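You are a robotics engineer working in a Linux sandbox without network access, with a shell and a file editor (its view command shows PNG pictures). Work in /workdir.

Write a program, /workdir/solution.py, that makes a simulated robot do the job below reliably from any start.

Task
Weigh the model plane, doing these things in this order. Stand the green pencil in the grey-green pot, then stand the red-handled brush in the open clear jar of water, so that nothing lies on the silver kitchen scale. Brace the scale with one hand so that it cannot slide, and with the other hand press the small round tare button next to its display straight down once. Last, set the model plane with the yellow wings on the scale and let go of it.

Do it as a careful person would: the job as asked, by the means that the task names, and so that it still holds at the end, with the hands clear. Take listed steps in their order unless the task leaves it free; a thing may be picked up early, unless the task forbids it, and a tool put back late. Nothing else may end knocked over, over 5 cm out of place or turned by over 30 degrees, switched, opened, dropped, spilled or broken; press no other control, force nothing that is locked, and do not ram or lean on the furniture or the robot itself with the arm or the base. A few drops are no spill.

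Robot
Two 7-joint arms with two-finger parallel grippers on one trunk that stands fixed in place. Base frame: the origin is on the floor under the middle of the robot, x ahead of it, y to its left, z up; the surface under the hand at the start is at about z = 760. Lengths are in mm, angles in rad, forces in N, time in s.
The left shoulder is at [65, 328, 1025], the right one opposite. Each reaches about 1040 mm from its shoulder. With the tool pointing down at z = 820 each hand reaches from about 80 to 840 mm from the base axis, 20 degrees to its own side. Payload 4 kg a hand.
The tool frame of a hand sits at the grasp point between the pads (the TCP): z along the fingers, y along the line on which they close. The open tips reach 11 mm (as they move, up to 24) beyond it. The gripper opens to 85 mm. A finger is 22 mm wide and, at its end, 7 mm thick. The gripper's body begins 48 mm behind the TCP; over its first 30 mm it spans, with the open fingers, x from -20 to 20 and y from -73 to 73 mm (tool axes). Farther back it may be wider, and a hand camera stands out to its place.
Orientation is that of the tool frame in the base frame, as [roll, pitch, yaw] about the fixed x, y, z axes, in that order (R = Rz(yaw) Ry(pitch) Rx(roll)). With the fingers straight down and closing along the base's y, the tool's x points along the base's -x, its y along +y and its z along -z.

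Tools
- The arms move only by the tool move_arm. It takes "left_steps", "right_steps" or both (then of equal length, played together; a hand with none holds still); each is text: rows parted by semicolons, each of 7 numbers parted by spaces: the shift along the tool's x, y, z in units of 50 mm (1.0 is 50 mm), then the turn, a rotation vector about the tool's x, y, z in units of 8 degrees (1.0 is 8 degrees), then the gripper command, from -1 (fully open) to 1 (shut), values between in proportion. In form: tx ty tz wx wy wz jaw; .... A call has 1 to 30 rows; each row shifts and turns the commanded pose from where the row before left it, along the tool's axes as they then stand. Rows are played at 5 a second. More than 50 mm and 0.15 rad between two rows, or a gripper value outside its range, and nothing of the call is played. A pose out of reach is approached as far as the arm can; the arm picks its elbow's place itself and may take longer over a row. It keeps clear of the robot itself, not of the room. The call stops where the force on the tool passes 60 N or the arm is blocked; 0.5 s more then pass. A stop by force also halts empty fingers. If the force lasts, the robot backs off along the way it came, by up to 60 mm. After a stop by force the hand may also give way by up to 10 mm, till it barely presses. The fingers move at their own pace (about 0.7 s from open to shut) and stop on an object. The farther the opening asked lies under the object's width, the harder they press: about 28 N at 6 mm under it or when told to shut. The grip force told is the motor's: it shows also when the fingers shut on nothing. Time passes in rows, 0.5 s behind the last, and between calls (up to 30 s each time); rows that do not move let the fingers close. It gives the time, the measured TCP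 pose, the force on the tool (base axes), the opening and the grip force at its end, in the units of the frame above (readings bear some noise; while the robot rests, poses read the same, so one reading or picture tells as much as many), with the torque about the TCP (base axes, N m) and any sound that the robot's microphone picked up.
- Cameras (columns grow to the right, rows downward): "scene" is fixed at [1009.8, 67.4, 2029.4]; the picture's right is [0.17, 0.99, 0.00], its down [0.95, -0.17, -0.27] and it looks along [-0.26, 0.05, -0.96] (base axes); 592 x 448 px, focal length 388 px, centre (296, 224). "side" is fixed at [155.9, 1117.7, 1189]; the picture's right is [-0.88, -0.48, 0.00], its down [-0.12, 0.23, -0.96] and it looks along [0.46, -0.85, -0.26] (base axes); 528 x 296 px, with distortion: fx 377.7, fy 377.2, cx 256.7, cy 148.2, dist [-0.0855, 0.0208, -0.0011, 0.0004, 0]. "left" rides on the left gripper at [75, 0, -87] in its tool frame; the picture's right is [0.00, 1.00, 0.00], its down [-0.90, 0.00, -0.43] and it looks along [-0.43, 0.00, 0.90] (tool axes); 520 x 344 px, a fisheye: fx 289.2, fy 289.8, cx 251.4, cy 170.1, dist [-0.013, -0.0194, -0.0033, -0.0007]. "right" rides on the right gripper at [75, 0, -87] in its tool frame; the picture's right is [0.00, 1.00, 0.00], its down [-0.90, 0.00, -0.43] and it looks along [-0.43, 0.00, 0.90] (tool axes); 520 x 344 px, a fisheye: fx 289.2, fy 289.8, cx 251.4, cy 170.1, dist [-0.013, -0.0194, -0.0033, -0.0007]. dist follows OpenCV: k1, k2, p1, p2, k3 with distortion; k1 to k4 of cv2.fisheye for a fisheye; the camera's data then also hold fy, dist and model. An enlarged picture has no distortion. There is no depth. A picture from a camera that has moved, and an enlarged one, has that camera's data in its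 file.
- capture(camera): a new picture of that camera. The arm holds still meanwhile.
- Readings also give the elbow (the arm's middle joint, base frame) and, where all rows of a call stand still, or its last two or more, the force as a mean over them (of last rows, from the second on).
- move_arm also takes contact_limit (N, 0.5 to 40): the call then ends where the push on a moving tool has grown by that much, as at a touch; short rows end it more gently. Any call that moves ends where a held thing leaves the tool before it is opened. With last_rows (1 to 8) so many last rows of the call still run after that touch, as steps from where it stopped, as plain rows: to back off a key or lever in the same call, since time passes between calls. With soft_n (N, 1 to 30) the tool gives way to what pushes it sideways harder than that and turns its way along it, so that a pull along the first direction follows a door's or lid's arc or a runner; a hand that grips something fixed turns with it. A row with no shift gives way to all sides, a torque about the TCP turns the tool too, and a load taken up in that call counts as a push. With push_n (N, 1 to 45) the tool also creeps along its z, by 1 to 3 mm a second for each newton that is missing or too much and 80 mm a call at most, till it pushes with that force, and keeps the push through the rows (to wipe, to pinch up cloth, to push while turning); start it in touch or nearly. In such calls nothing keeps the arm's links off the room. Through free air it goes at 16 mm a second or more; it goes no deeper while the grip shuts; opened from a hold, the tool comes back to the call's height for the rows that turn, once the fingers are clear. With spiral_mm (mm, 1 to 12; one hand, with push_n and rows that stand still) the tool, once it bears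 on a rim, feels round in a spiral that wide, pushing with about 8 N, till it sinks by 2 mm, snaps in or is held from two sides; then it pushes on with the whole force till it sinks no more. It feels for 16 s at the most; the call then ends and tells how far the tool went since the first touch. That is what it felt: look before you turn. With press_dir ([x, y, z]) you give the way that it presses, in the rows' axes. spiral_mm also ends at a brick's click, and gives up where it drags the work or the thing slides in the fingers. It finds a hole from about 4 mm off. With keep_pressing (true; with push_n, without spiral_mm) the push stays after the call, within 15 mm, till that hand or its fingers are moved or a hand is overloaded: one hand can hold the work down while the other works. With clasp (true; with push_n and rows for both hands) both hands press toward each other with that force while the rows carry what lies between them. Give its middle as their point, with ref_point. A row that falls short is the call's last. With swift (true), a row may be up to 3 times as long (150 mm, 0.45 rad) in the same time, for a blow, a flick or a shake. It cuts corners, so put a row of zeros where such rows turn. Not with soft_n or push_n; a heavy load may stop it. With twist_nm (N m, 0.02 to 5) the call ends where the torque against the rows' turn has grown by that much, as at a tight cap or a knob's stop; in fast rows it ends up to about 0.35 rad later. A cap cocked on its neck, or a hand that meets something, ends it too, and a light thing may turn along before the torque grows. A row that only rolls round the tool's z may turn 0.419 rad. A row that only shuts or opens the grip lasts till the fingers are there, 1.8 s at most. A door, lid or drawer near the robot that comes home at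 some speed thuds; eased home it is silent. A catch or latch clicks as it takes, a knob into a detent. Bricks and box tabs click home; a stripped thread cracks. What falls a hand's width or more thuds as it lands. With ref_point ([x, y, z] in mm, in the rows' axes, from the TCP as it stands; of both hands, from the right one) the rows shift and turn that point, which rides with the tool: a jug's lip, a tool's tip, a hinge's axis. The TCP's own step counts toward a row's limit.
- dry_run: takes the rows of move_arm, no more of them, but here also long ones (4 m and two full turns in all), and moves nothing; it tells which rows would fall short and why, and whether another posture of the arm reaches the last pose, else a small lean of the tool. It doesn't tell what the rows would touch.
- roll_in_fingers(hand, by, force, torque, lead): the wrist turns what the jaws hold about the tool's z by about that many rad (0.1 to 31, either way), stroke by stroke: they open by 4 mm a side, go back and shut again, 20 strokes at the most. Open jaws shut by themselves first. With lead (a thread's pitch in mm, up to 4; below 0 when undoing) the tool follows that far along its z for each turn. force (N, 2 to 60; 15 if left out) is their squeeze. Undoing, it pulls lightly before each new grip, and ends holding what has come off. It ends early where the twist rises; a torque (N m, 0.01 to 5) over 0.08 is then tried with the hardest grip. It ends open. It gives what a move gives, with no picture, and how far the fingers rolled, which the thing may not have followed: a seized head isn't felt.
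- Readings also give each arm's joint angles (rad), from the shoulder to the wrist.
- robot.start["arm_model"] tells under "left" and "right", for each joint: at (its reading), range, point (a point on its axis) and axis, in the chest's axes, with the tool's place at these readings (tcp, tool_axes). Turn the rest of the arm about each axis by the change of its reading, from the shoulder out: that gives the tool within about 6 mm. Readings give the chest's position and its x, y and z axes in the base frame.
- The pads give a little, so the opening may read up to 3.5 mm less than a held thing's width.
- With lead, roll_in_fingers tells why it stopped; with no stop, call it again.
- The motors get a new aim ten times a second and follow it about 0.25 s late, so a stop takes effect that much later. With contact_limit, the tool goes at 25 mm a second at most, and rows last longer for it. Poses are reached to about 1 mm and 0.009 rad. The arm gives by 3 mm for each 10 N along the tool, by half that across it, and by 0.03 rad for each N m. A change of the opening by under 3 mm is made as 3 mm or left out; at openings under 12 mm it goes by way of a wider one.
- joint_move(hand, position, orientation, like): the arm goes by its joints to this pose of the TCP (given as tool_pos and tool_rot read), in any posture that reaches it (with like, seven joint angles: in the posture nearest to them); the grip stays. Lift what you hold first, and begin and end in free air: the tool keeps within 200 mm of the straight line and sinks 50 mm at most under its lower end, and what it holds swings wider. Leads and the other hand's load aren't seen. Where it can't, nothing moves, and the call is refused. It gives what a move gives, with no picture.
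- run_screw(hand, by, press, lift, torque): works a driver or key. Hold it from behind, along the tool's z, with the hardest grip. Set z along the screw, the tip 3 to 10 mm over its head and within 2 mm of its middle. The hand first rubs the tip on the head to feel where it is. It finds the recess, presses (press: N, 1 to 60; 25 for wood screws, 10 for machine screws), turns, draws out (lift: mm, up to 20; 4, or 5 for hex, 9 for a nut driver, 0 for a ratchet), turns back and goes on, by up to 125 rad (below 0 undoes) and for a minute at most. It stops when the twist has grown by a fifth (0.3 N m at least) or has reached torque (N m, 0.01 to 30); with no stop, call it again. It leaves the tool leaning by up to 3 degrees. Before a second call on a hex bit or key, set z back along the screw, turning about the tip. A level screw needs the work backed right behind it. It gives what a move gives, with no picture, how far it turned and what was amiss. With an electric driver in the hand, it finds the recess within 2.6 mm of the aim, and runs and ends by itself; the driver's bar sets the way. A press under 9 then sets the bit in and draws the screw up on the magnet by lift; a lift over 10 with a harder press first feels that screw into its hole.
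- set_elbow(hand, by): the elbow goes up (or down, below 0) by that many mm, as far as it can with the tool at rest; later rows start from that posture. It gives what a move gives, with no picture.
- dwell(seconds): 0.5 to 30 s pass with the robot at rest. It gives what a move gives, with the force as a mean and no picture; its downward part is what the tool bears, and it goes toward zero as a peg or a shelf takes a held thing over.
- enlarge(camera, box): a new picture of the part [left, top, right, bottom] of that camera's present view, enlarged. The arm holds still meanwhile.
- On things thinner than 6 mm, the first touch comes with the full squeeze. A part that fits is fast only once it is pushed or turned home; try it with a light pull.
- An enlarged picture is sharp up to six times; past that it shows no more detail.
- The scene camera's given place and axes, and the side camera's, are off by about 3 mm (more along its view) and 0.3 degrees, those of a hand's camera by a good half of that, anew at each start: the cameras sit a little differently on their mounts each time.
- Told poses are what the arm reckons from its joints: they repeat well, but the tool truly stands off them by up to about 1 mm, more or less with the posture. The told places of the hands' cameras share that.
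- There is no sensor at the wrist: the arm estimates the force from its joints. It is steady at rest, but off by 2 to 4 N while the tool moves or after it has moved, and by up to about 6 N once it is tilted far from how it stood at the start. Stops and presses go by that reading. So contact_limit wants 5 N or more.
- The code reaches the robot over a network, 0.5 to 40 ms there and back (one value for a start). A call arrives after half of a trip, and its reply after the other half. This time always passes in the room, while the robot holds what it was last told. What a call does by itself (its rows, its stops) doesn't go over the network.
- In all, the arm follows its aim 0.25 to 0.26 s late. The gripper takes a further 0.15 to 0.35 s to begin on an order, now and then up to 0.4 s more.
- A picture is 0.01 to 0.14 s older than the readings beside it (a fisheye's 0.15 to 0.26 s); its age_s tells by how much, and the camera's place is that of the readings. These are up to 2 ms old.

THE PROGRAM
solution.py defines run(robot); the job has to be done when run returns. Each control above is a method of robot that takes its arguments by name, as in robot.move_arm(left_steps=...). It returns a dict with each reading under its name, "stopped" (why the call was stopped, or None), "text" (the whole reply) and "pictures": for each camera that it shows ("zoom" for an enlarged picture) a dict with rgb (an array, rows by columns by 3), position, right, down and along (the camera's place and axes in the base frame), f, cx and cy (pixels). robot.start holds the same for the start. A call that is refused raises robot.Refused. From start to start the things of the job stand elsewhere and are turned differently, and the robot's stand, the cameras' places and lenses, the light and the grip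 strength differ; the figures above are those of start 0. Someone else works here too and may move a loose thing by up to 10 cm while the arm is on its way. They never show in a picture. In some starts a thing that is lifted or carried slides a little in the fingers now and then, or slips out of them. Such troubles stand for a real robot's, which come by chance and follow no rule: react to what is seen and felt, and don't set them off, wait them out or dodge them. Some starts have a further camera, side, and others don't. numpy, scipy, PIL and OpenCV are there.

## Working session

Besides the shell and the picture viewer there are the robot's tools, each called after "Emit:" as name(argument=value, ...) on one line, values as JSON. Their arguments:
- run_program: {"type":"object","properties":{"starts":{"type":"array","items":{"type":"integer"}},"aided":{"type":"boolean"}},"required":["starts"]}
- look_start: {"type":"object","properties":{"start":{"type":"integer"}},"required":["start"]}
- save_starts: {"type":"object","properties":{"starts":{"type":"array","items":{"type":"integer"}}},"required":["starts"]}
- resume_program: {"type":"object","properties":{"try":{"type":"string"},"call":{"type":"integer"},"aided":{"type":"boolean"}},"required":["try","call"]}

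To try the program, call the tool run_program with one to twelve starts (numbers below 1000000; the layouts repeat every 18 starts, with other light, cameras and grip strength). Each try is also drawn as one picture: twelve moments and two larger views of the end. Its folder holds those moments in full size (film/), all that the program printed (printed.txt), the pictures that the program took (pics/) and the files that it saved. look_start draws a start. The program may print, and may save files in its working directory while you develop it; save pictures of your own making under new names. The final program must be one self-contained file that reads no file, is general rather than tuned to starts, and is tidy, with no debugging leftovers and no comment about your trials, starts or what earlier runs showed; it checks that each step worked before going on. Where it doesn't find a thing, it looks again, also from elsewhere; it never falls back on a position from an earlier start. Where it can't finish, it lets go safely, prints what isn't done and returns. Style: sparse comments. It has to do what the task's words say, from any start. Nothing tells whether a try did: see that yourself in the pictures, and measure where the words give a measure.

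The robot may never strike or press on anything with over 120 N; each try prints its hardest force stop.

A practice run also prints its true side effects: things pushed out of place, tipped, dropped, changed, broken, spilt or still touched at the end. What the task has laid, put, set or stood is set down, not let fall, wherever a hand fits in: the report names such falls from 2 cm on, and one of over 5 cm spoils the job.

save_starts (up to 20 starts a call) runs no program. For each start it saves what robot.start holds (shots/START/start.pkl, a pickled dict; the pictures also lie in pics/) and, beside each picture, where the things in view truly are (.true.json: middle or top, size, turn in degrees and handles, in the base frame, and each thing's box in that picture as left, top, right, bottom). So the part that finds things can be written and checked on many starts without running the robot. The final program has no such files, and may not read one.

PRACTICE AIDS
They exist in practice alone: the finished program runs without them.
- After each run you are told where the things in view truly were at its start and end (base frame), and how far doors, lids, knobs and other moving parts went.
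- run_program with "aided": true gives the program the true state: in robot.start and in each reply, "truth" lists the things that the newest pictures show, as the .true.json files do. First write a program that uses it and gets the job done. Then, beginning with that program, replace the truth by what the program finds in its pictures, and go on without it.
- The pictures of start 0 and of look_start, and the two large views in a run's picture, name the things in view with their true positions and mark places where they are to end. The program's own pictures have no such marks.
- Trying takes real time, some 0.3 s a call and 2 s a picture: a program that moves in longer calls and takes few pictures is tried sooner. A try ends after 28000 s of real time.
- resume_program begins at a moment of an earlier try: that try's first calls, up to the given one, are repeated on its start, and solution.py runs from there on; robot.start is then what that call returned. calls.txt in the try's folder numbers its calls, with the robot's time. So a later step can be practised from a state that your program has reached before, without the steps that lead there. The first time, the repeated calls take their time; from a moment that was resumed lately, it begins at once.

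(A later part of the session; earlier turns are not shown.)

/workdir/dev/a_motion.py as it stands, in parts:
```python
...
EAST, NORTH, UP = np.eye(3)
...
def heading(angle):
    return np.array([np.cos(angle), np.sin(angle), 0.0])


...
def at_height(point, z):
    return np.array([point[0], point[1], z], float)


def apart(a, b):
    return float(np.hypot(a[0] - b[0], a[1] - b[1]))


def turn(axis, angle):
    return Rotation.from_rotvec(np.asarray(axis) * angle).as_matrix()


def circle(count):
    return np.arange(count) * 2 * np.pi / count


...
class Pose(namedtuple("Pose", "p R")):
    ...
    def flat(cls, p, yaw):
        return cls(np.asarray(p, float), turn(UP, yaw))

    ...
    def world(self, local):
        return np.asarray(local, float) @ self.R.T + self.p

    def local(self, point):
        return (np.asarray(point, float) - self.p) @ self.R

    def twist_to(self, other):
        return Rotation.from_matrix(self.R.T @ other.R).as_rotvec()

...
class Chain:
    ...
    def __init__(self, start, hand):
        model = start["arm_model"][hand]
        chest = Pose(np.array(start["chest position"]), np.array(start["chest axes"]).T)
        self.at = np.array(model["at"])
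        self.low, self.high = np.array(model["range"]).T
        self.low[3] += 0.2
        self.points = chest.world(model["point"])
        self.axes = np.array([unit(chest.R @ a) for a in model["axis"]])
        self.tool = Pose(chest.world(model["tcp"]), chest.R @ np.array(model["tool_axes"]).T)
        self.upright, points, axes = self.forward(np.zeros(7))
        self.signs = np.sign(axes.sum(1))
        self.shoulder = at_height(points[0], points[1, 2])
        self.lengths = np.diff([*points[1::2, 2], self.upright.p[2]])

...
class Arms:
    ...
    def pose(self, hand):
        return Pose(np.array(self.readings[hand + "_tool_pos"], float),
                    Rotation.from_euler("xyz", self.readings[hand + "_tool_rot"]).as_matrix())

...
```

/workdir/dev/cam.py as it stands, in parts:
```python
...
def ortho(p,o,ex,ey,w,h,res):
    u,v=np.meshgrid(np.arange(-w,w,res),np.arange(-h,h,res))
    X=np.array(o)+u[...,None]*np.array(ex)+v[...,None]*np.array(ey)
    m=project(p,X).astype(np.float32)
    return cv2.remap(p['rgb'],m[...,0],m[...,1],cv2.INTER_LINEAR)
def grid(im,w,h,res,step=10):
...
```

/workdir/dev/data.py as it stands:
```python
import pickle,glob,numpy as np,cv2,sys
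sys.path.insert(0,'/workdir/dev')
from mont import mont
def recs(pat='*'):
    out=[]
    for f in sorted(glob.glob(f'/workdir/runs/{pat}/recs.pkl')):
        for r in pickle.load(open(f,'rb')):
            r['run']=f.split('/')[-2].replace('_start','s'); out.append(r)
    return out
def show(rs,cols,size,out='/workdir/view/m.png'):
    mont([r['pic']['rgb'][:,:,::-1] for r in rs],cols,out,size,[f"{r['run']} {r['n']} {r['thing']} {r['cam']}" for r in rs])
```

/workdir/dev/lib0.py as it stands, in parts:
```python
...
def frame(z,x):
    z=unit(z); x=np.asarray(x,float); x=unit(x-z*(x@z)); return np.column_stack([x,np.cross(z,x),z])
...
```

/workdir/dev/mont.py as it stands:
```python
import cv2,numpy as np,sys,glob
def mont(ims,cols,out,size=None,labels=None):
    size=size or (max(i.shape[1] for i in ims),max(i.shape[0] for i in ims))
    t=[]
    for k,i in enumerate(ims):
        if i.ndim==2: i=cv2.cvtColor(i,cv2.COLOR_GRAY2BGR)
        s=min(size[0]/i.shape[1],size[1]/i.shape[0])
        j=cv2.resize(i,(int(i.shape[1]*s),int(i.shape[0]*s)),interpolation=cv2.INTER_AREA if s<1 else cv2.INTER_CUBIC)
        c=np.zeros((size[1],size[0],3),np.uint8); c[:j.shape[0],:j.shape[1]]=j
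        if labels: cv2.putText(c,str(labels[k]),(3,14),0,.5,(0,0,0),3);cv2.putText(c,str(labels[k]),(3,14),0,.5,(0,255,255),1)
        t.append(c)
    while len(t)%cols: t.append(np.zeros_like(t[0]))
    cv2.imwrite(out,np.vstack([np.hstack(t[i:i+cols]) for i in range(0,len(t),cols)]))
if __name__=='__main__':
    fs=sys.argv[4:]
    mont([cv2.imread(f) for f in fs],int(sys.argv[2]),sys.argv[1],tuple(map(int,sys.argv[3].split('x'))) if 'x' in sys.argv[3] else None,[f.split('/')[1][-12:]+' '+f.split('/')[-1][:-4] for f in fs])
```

View /workdir/view/m.png

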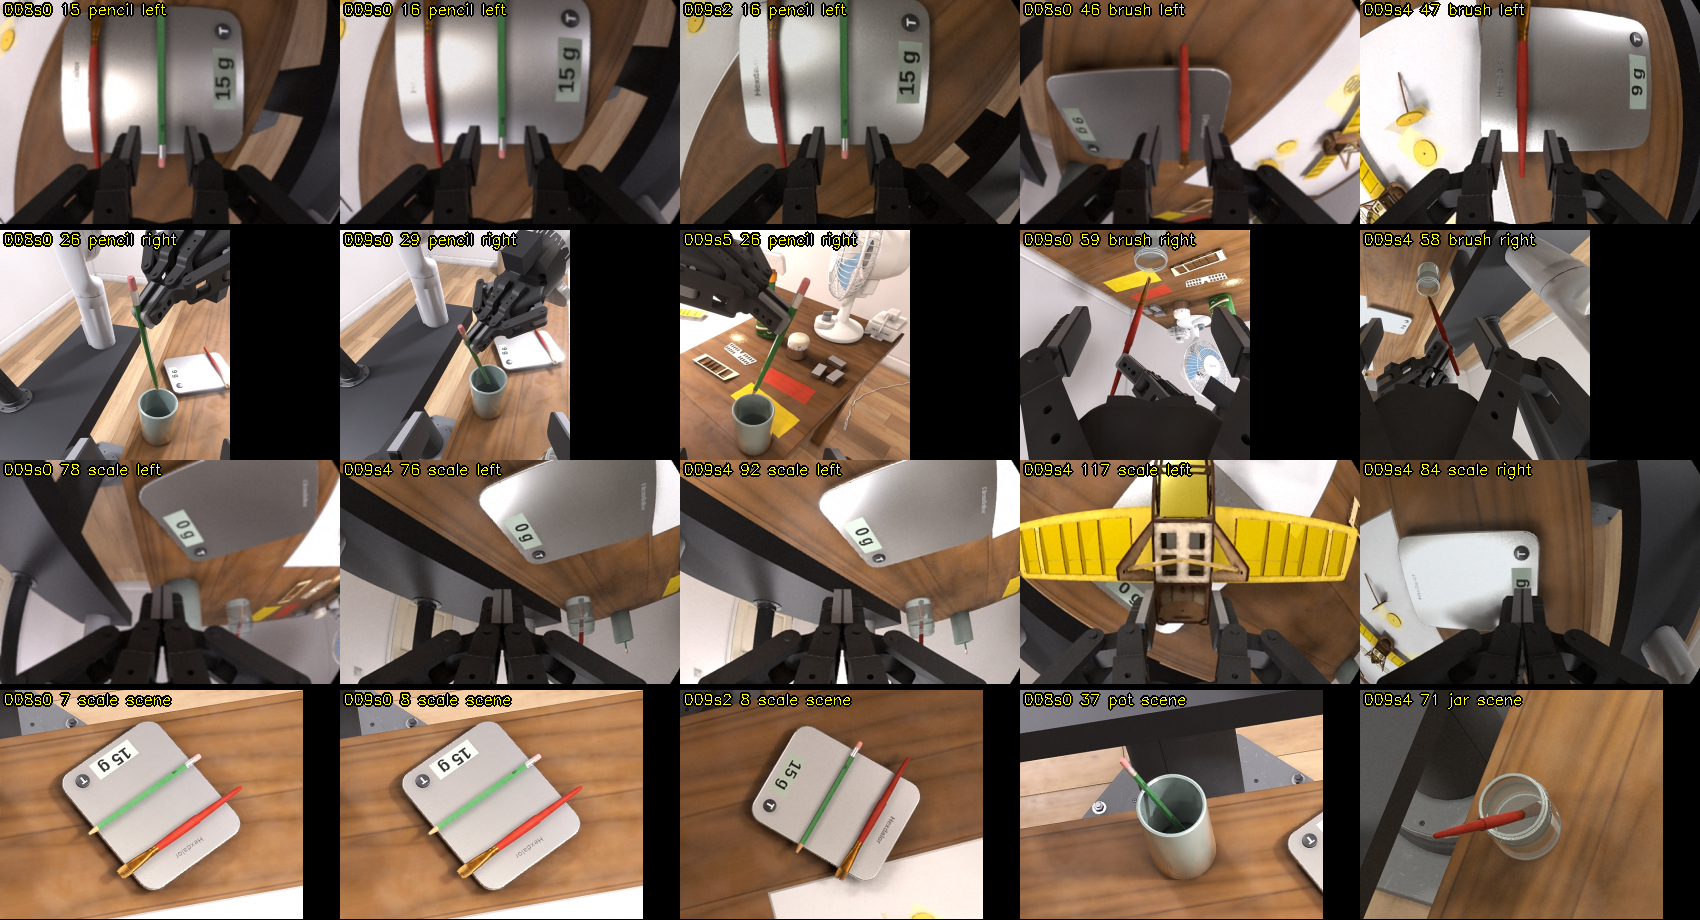

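```bash
cd /workdir && cp dev/b_vision.py dev/old_b.py && cat > dev/b_vision.py <<'E'

# ---------------------------------------------------------------- what the things look like

# Places in a thing's frame that show a kind of evidence; edges carry their direction as a phase.
Mark = namedtuple("Mark", "weight kind z points phases")


def patch(weight, kind, xs, ys, z=0.0):
    points = np.array([complex(x, y) for x, y in product(xs, ys)])
    return Mark(weight, kind, z, points, np.ones(len(points)))


def loop(weight, kind, radius, z=0.0, centre=0j, count=24):
    normals = np.exp(1j * circle(count))
    return Mark(weight, kind, z, centre + radius * normals,
                normals ** 2 if kind == "edge" else np.ones(count))


def border(weight, *lines, z=0.0, gap=12.0):
    points, phases = [], []
    for a, b in lines:
        count = int(abs(b - a) / gap) + 2
        points += list(np.linspace(a, b, count))
        phases += [-((b - a) / abs(b - a)) ** 2] * count
    return Mark(weight, "edge", z, np.array(points, complex), np.array(phases, complex))


def sides(x, y, corner, centre=0j):
    """The four sides of a rectangle of half sizes x and y, short of its corners."""
    return [(centre + sign * a, centre + sign * b) for sign in (1, -1) for a, b in (
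        (complex(x, corner - y), complex(x, y - corner)), (complex(corner - x, y), complex(x - corner, y)))]


def mirrored(values):
    return np.r_[values, np.negative(values)]


class Stick:
    """A pencil or brush. Its frame lies in the middle of the paint, x toward its working end."""
    sure = 0.45

    def __init__(self, name, colour, paint, width, tip, butt, grip, *details):
        self.name, self.colour, self.paint, self.width = name, colour, paint, width
        self.tip, self.butt, self.grip = tip, butt, grip
        self.reach, self.height = max(tip, butt), width / 2
        end, near = paint / 2, np.array([1.0, 3.0, 6.0, 10.0])
        along = np.linspace(5 - end, end - 5, 16)
        self.marks = [patch(3, colour, along, mirrored([width / 4])),
                      patch(-4, colour, along, mirrored([width / 2 + 3, width / 2 + 7])),
                      patch(1, colour, end - near, [0]), patch(-1, colour, end + near, [0]),
                      patch(0.5, colour, near - end, [0]), patch(-0.5, colour, -near - end, [0]),
                      *details]

    def shaft(self, count=8):
        return np.outer(np.linspace(-self.butt, self.tip, count), EAST)


class Vessel:
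    """A pot or jar. Its frame lies in the middle of the rim."""
    sure = 0.4

    def __init__(self, name, radius, mouth, height, *marks):
        self.name, self.reach, self.mouth, self.height, self.marks = name, radius, mouth, height, marks


class Scale:
    """Its frame lies in the middle of the top, y away from the display."""
    name, reach, height, sure = "scale", 120.0, 18.0, 0.4
    HALF = np.array([75.0, 95.0])
    BUTTON = np.array([48.5, -73.5, 3.0])
    # The strip that holds the display does not weigh, so a hand resting there leaves the tare true.
    BRACE = np.array([-54.0, -71.0, 0.0])
    PAN = np.array([0.0, 15.0, 0.0])
    marks = [border(4, *sides(74.5, 94.5, 22), z=-1.0), border(1, *sides(30, 12, 4, -73j)),
             loop(1.5, "edge", 9.0, z=2.0, centre=48.5 - 73.5j, count=12),
             patch(1, "grey", np.linspace(-60, 60, 4), np.linspace(-80, 80, 4), z=-1.0)]


class Plane:
    """It lies on its back. Its frame is in the middle of the wing, x toward the tail."""
    name, reach, height, sure = "plane", 180.0, 12.0, 0.45
    NOSE = np.array([-37.0, 0.0, 6.0])
    BALANCE = np.array([25.0, 0.0, -12.0])
    SPAN = mirrored(np.linspace(50, 160, 8))
    marks = [patch(3, "yellow", (-20, 0, 20), SPAN), patch(-3, "yellow", (-35, 35), SPAN),
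             patch(-1, "yellow", (-15, 0, 15), (-176, 176)), patch(1, "yellow", (40, 50, 60, 80), (-5, 5)),
             border(2, *sides(27, 168, 8)[::2], gap=20), border(1, *sides(27, 168, 8)[1::2]),
             border(1.5, (-50 + 17.5j, -30 + 17.5j), (-50 - 17.5j, -30 - 17.5j), (-54 - 12j, -54 + 12j),
                    z=15.0, gap=6)]


PENCIL = Stick("pencil", "green", 136.0, 7.5, 84.0, 90.0, -57.0, patch(0.7, "red", (-88, -85, -82), [0]))
BRUSH = Stick("brush", "red", 131.0, 9.5, 124.5, 65.5, -26.0,
              border(1.2, (72 + 4j, 118 + 6j), (72 - 4j, 118 - 6j), gap=6))
POT = Vessel("pot", 38.0, 33.0, 110.0,
             loop(2, "edge", 38.0, z=-1.0), loop(2, "edge", 34.0, z=-1.0), loop(1, "grey", 26.0, z=-1.0),
             loop(1, "edge", 38.0, z=-55.0), loop(1, "edge", 37.0, z=-106.0))
JAR = Vessel("jar", 34.0, 27.0, 88.0,
             loop(2, "edge", 27.5, z=-1.0), loop(2, "edge", 30.0, z=-1.0), loop(1, "grey", 22.0, z=-28.0),
             loop(1, "edge", 32.0, z=-28.0), loop(1, "edge", 33.0, z=-84.0))
SCALE, PLANE = Scale(), Plane()


# ---------------------------------------------------------------- finding them in pictures

def project(picture, points):
    """Pixel (column, row) of each point, pixel centres at whole numbers."""
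    offset = np.asarray(points, float) - picture["position"]
    x, y, z = (offset @ picture[axis] for axis in ("right", "down", "along"))
    if picture.get("model") == "fisheye":
        radius = np.hypot(x, y) + 1e-9
        angle = np.minimum(np.arctan2(radius, z), 1.35)
        scale = angle * np.polyval([*picture["dist"][::-1], 1], angle ** 2) / radius
    else:
        scale = 1 / np.maximum(z, 1.0)
    return np.stack([picture["cx"] + picture["f"] * x * scale,
                     picture["cy"] + picture.get("fy", picture["f"]) * y * scale], -1) - 0.5


def sample(picture, points):
    """Log colours at a grid of points, and which of them lie inside the picture."""
    pixels = project(picture, points).clip(-9, 9999).astype(np.float32)
    rgb = cv2.remap(np.float32(picture["rgb"]), pixels, None, cv2.INTER_LINEAR, None, cv2.BORDER_REPLICATE)
    seen = ((pixels > 1) & (pixels < np.array(picture["rgb"].shape[1::-1]) - 2)).all(-1)
    return np.log(rgb + 12), seen


def ramp(values, low, high):
    return ((values - low) / (high - low)).clip(0, 1)


def blur(image, sigma):
    return cv2.GaussianBlur(image, (0, 0), sigma)


def evidence(kind, colours):
    """How much each place shows a colour (0 to 1), or an edge (its doubled direction as the phase)."""
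    if kind == "edge":
        gy, gx = np.gradient(blur(colours, 1.0), axis=(0, 1))
        tensor = blur(np.dstack([(gx * gx - gy * gy).sum(2), (2 * gx * gy).sum(2),
                                 (gx * gx + gy * gy).sum(2)]), 1.5)
        return (tensor[..., 0] + 1j * tensor[..., 1]) / (cv2.dilate(tensor[..., 2], np.ones((5, 5))) + 0.001)
    r, g, b = np.moveaxis(colours, -1, 0)
    if kind == "green":
        return ramp(g - np.maximum(r, b), 0.08, 0.35)
    if kind == "red":
        return ramp(r - g - np.abs(g - b), 0.15, 0.55)
    if kind == "yellow":
        return ramp(np.minimum(r, g) - b - 2 * np.abs(r - g), 0.15, 0.6)
    return ramp(np.abs(r - b), 0.7, 0.3)


def fits(picture, thing, frame, spread, twist, step):
    """Scores the thing at a grid of places and turns in the frame's plane; gives the best few."""
    cells = np.ceil(np.broadcast_to(spread, 2) / step).astype(int)
    pad = int(max(np.abs(mark.points).max() for mark in thing.marks) / step) + 2
    x, y = np.meshgrid(*(np.arange(-2 * n, 2 * n + 1) * step / 2 for n in cells + pad))
    layers = {z: sample(picture, frame.world(np.dstack([x, y, np.full_like(x, z)])))
              for z in {mark.z for mark in thing.marks}}
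    maps = {(kind, z): (evidence(kind, layers[z][0]) * layers[z][1])[::2, ::2].copy()
            for kind, z in {(mark.kind, mark.z) for mark in thing.marks}}
    seen = np.float32(layers[thing.marks[0].z][1][::2, ::2])
    whole = sum(max(mark.weight, 0) for mark in thing.marks)
    count = 0 if isinstance(thing, Vessel) else int(twist * thing.reach / step / 1.5) + 1
    yaws = np.linspace(-twist, twist, 2 * count + 1) * bool(count)
    width, height = 2 * cells + 1
    best, best_yaw = np.full((height, width), -9, np.float32), np.zeros((height, width))
    for yaw in yaws:
        score, shown = np.zeros((2, height, width), np.float32)
        for mark in thing.marks:
            share = mark.weight / len(mark.points)
            factors = share * (np.conj(mark.phases * np.exp(2j * yaw)) if mark.kind == "edge" else mark.phases)
            places = np.round(mark.points * np.exp(1j * yaw) / step) + complex(pad, pad)
            for place, factor in zip(places.tolist(), factors.tolist()):
                window = np.s_[int(place.imag):int(place.imag) + height, int(place.real):int(place.real) + width]
                score += (maps[mark.kind, mark.z][window] * factor).real
                if share > 0:
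                    shown += seen[window] * share
        score /= np.maximum(shown, 0.65 * whole)
        best_yaw[score > best] = yaw
        best = np.maximum(best, score)
    found = []
    for _ in range(4):
        _, score, _, (column, row) = cv2.minMaxLoc(best)
        found.append((score, Pose(frame.world([*(np.array([column, row]) - cells) * step, 0]),
                                  frame.R @ turn(UP, best_yaw[row, column]))))
        cv2.circle(best, (column, row), int(12 / step), -9, -1)
    return found


def refine(picture, thing, pose):
    """The closest fit near a rough one, either way round."""
    flips = (0, np.pi) if isinstance(thing, (Stick, Scale)) else (0,)
    return max((fits(picture, thing, Pose(pose.p, pose.R @ turn(UP, flip)), 7, 0.07, 1.0)[0] for flip in flips),
               key=lambda fit: fit[0])

E
cat > /tmp/a.py <<'E'
import sys; sys.path.insert(0,'dev')
from data import *
exec(open('dev/a_motion.py').read()+open('dev/b_vision.py').read())
R=recs('00[89]*')
ims=[]
for th,N in (('pot','brush pot'),('jar','rinsing jar')):
    acc=[]
    for r in [r for r in R if r['kind']=='look' and r['thing']==th and r['cam']=='right'][:9]:
        c=np.array(r['truth'][N]['centre']); A=[]
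        x,y=np.meshgrid(np.arange(-50,50.1,.5),np.arange(-50,50.1,.5))
        for z in np.arange(880,755,-1.):
            col,seen=sample(r['pic'],np.dstack([x+c[0],y+c[1],x*0+z])); E=evidence('edge',col)*seen
            n=np.exp(1j*circle(48)); rr=np.arange(20,45,.5)[:,None]*n
            A.append((E[np.round(rr.imag*2+100).astype(int),np.round(rr.real*2+100).astype(int)]*np.conj(n**2)).real.mean(1))
        acc.append(A)
    A=np.mean(acc,0)
    from scipy.ndimage import maximum_filter
    print(th,[(880-i,20+j/2,round(float(A[i,j]),2)) for i,j in zip(*[v.tolist() for v in np.nonzero((A==maximum_filter(A,(5,3)))&(A>.2))])])
    ims.append(cv2.resize((A.clip(0,1)*330).clip(0,255).astype(np.uint8),None,fx=4,fy=4,interpolation=0))
mont(ims,2,'view/m.png')
E
python3 /tmp/a.py
```

```text
pot [(877, 35.5, 0.33), (874, 33.5, 0.52), (874, 38.0, 0.48), (871, 36.0, 0.6), (869, 38.0, 0.43), (857, 26.0, 0.24), (770, 38.5, 0.27), (766, 37.0, 0.26), (766, 40.5, 0.21), (762, 38.0, 0.26)]
jar [(851, 22.5, 0.28), (850, 24.0, 0.27), (849, 20.5, 0.24), (848, 36.5, 0.22), (843, 34.0, 0.51), (842, 30.0, 0.64), (841, 28.5, 0.61), (839, 31.5, 0.67), (830, 40.5, 0.23), (829, 42.0, 0.22), (828, 22.5, 0.28), (827, 41.0, 0.22), (825, 20.0, 0.29), (808, 31.0, 0.26), (781, 27.5, 0.23), (779, 29.5, 0.24), (777, 30.5, 0.23), (771, 34.5, 0.28), (769, 36.0, 0.28), (769, 37.0, 0.28), (764, 34.0, 0.25), (758, 31.5, 0.24)]
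```

```bash
cd /workdir && cat > /tmp/b.py <<'E'
import sys; sys.path.insert(0,'dev')
from data import *
import cam
R=recs('00[89]*')
ims=[]
for th,N,k in (('jar','rinsing jar',(0,2,4)),('pot','brush pot',(3,8))):
  L=[r for r in R if r['kind']=='look' and r['thing']==th and r['cam']=='right']
  for r in [L[i] for i in k]:
    c=np.array(r['truth'][N]['centre']); c[2]=810; d=c-r['pic']['position']; e=np.cross(d,[0,0,1]); e/=np.linalg.norm(e)
    ims.append(cam.grid(cam.ortho(r['pic'],c,e,[0,0,-1],50,100,.33),50,100,.33))
mont(ims,5,'view/m.png')
E
python3 /tmp/b.py
```

```text
(no output)
```

View /workdir/view/m.png

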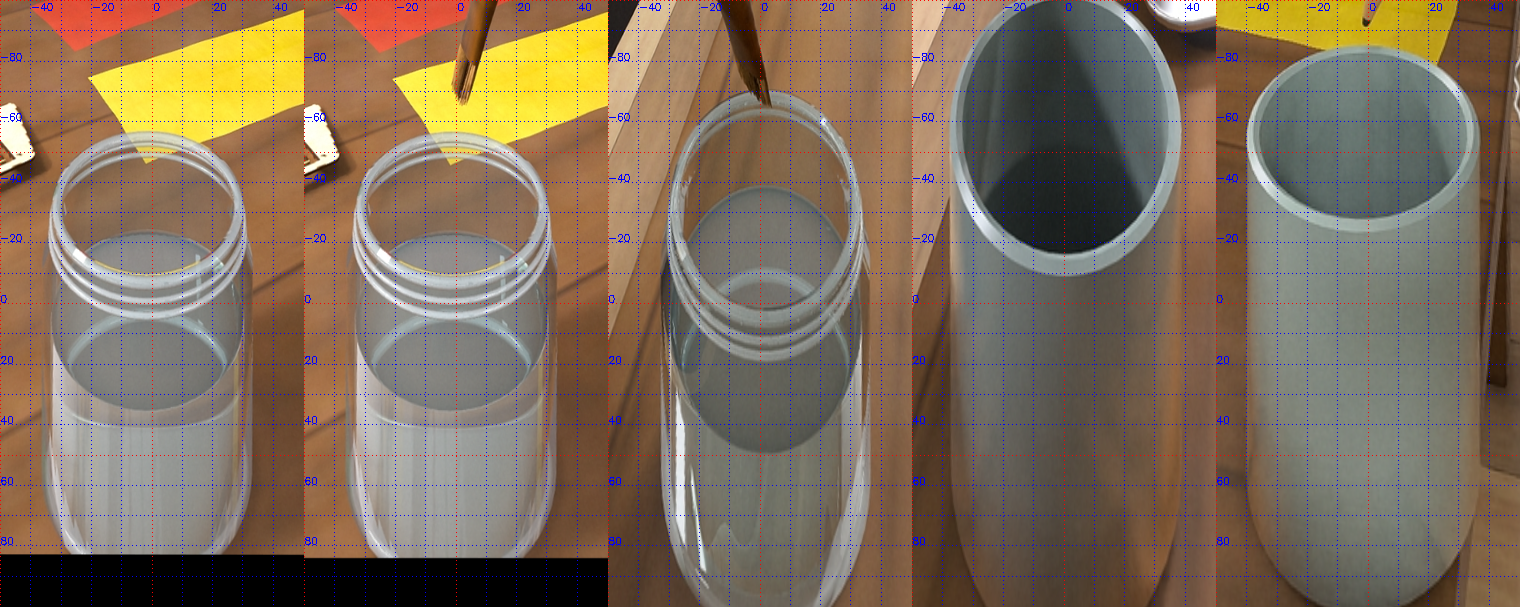

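```bash
cd /workdir && python3 - <<'E'
s=open('dev/b_vision.py').read()
s=s.replace('''             loop(2, "edge", 27.5, z=-1.0), loop(2, "edge", 30.0, z=-1.0), loop(1, "grey", 22.0, z=-28.0),
             loop(1, "edge", 32.0, z=-28.0), loop(1, "edge", 33.0, z=-84.0))''','''             loop(2, "edge", 28.5, z=-4.0), loop(2, "edge", 31.5, z=-4.0), loop(1, "grey", 25.0, z=-41.0),
             loop(1.5, "edge", 31.0, z=-41.0), loop(1, "edge", 34.0, z=-84.0))''')
open('dev/b_vision.py','w').write(s)
E
cat > dev/tv.py <<'E'
import sys,time,collections; sys.path.insert(0,'/workdir/dev')
from data import *
exec(open('/workdir/dev/a_motion.py').read()+open('/workdir/dev/b_vision.py').read())
N={'pencil':'pencil','brush':'dope brush','pot':'brush pot','jar':'rinsing jar','scale':'kitchen scale','plane':'model plane'}
TH={t.name:t for t in (PENCIL,BRUSH,POT,JAR,SCALE,PLANE)}
def true(thing,T):
    t=T[N[thing.name]]; c=np.array(t['centre']); y=np.radians(t['yaw'])
    if thing is PENCIL: return Pose.flat(c+heading(y)*3,y)
    if thing is BRUSH: return Pose.flat(c-heading(y)*29.5,y)
    if thing is PLANE: return Pose.flat(at_height(c-heading(y+np.pi/2)*59,t['foot_top_z'][0]+12),y+np.pi/2)
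    return Pose.flat(at_height(c,t['foot_top_z'][1]),y)
def err(thing,T,P):
    d=T.local(P.p)
    if isinstance(thing,Vessel): return np.r_[(P.p-T.p)[:2],0]
    return np.r_[d[:2],np.degrees(T.twist_to(P)[2])]
E
cat > /tmp/a.py <<'E'
exec(open('dev/tv.py').read())
from multiprocessing import Pool
cv2.setNumThreads(1)
R=[r for r in recs('00[89]*') if r['kind']=='look' and (len(sys.argv)<2 or r['thing'] in sys.argv[1:])]
def one(i):
    r=R[i]; th=TH[r['thing']]; T=true(th,r['truth']); t=time.time()
    c=fits(r['pic'],th,Pose.flat(T.p+[11,-7,0],0),120,np.pi,3.0)
    f=[refine(r['pic'],th,p) for s,p in c]
    k=int(np.argmax([s for s,p in f])); e=err(th,T,f[k][1])
    fl=max([s for s,p in f if apart(p.p,T.p)>20] or [0])
    return r['thing'],r['cam']=='scene',k,c[k][0],f[k][0],fl,e,time.time()-t,r['run'],r['n']
out=Pool(2).map(one,range(len(R)))
G=collections.defaultdict(list)
for o in out: G[o[:2]].append(o)
np.set_printoptions(precision=2,suppress=True)
for g,v in sorted(G.items()):
    E=np.array([o[6] for o in v]); S=np.array([o[3:6] for o in v])
    print(g,len(v),'rank',max(o[2] for o in v),'coarse %.2f fine %.2f/%.2f false %.2f'%(S[:,0].min(),S[:,1].min(),np.median(S[:,1]),S[:,2].max()),'mean',np.median(E,0),'max',abs(E).max(0),'t %.1f'%np.mean([o[7] for o in v]))
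    for o in v:
        if np.hypot(*o[6][:2])>(16 if g[1] else 9) or abs(o[6][2])>3 or o[4]<.5: print('    ',o[8:],np.round(o[3:6],2),o[6])
E
python3 /tmp/a.py
```

```text
('brush', False) 10 rank 1 coarse 0.62 fine 0.78/0.83 false 0.60 mean [ 3.48  0.96 -0.39] max [  7.59   3.14 179.31] t 1.0
     ('009s0', 49) [0.62 0.8  0.55] [  -2.27   -1.23 -179.07]
     ('009s6', 50) [0.73 0.78 0.56] [   0.64    2.14 -179.31]
('brush', True) 5 rank 0 coarse 0.80 fine 0.87/0.89 false 0.61 mean [ 1.88 -3.72  0.26] max [4.27 6.07 0.69] t 0.9
('jar', False) 7 rank 1 coarse 0.40 fine 0.53/0.60 false 0.36 mean [1. 2. 0.] max [4. 3. 0.] t 0.1
('jar', True) 17 rank 0 coarse 0.49 fine 0.59/0.66 false 0.45 mean [ 0. -2.  0.] max [10. 10.  0.] t 0.1
('pencil', False) 18 rank 0 coarse 0.66 fine 0.67/0.89 false 0.72 mean [3.84 0.31 0.04] max [  5.74   3.14 180.  ] t 0.4
     ('008s0', 15) [0.83 0.97 0.72] [   3.83    2.63 -179.86]
     ('008s5', 15) [0.76 0.98 0.67] [   1.97   -0.01 -179.57]
     ('009s0', 16) [0.82 0.99 0.67] [   3.83    2.63 -179.86]
     ('009s2', 16) [0.86 1.   0.71] [   2.26   -0.39 -179.91]
     ('009s6', 14) [0.83 0.83 0.46] [  3.59   2.66 180.  ]
('pencil', True) 9 rank 0 coarse 0.73 fine 0.86/0.90 false 0.50 mean [1.87 0.7  0.43] max [6.63 9.24 1.  ] t 0.4
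('plane', False) 3 rank 0 coarse 0.64 fine 0.63/0.64 false 0.47 mean [ 0.21  2.23 -0.57] max [0.22 3.23 0.57] t 2.1
('plane', True) 2 rank 0 coarse 0.64 fine 0.64/0.67 false 0.48 mean [ 3.77  3.24 -0.97] max [4.2  3.29 1.37] t 1.9
('pot', False) 14 rank 0 coarse 0.53 fine 0.58/0.62 false 0.32 mean [0. 2. 0.] max [2. 5. 0.] t 0.1
('pot', True) 17 rank 0 coarse 0.56 fine 0.62/0.67 false 0.41 mean [ 0. -2.  0.] max [9. 8. 0.] t 0.1
('scale', False) 6 rank 0 coarse 0.33 fine 0.37/0.63 false 0.46 mean [-0.37  0.61  0.24] max [ 53.95 117.2   40.47] t 1.9
     ('009s4', 117) [0.33 0.37 0.37] [ 53.95 117.2   40.47]
('scale', True) 20 rank 0 coarse 0.40 fine 0.52/0.73 false 0.45 mean [-1.83 -0.3  -0.12] max [7.23 9.24 0.86] t 1.7
```

```bash
cd /workdir && cat > /tmp/b.py <<'E'
exec(open('dev/tv.py').read())
import cam
R=recs('009*4')
def ov(r,w,h,res):
    th=TH[r['thing']]; T=true(th,r['truth'])
    s,P=fits(r['pic'],th,T,20,.1,1.0)[0]
    im=cam.grid(cam.ortho(r['pic'],P.p,P.R[:,0],P.R[:,1],w,h,res),w,h,res)
    for m in th.marks:
        for p in m.points: cv2.circle(im,(int(round((p.real+w)/res)),int(round((p.imag+h)/res))),1,(255,0,255) if m.kind=='edge' else (255,255,0) if m.weight>0 else (0,0,0),-1)
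    return im
g=lambda t,c:[r for r in R if r['kind']=='look' and r['thing']==t and r['cam']==c]
a=np.vstack([ov(g('pencil','scene')[0],130,20,.3),ov(g('pencil','left')[0],130,20,.3),ov(g('brush','scene')[0],130,20,.3),ov(g('brush','left')[0],130,20,.3)])
b=ov(g('plane','scene')[0],180,190,.5)
cv2.imwrite('view/m.png',np.hstack([np.vstack([a,np.zeros((b.shape[0]-a.shape[0],a.shape[1],3),np.uint8)]),b]))
E
python3 /tmp/b.py
```

```text
(no output)
```

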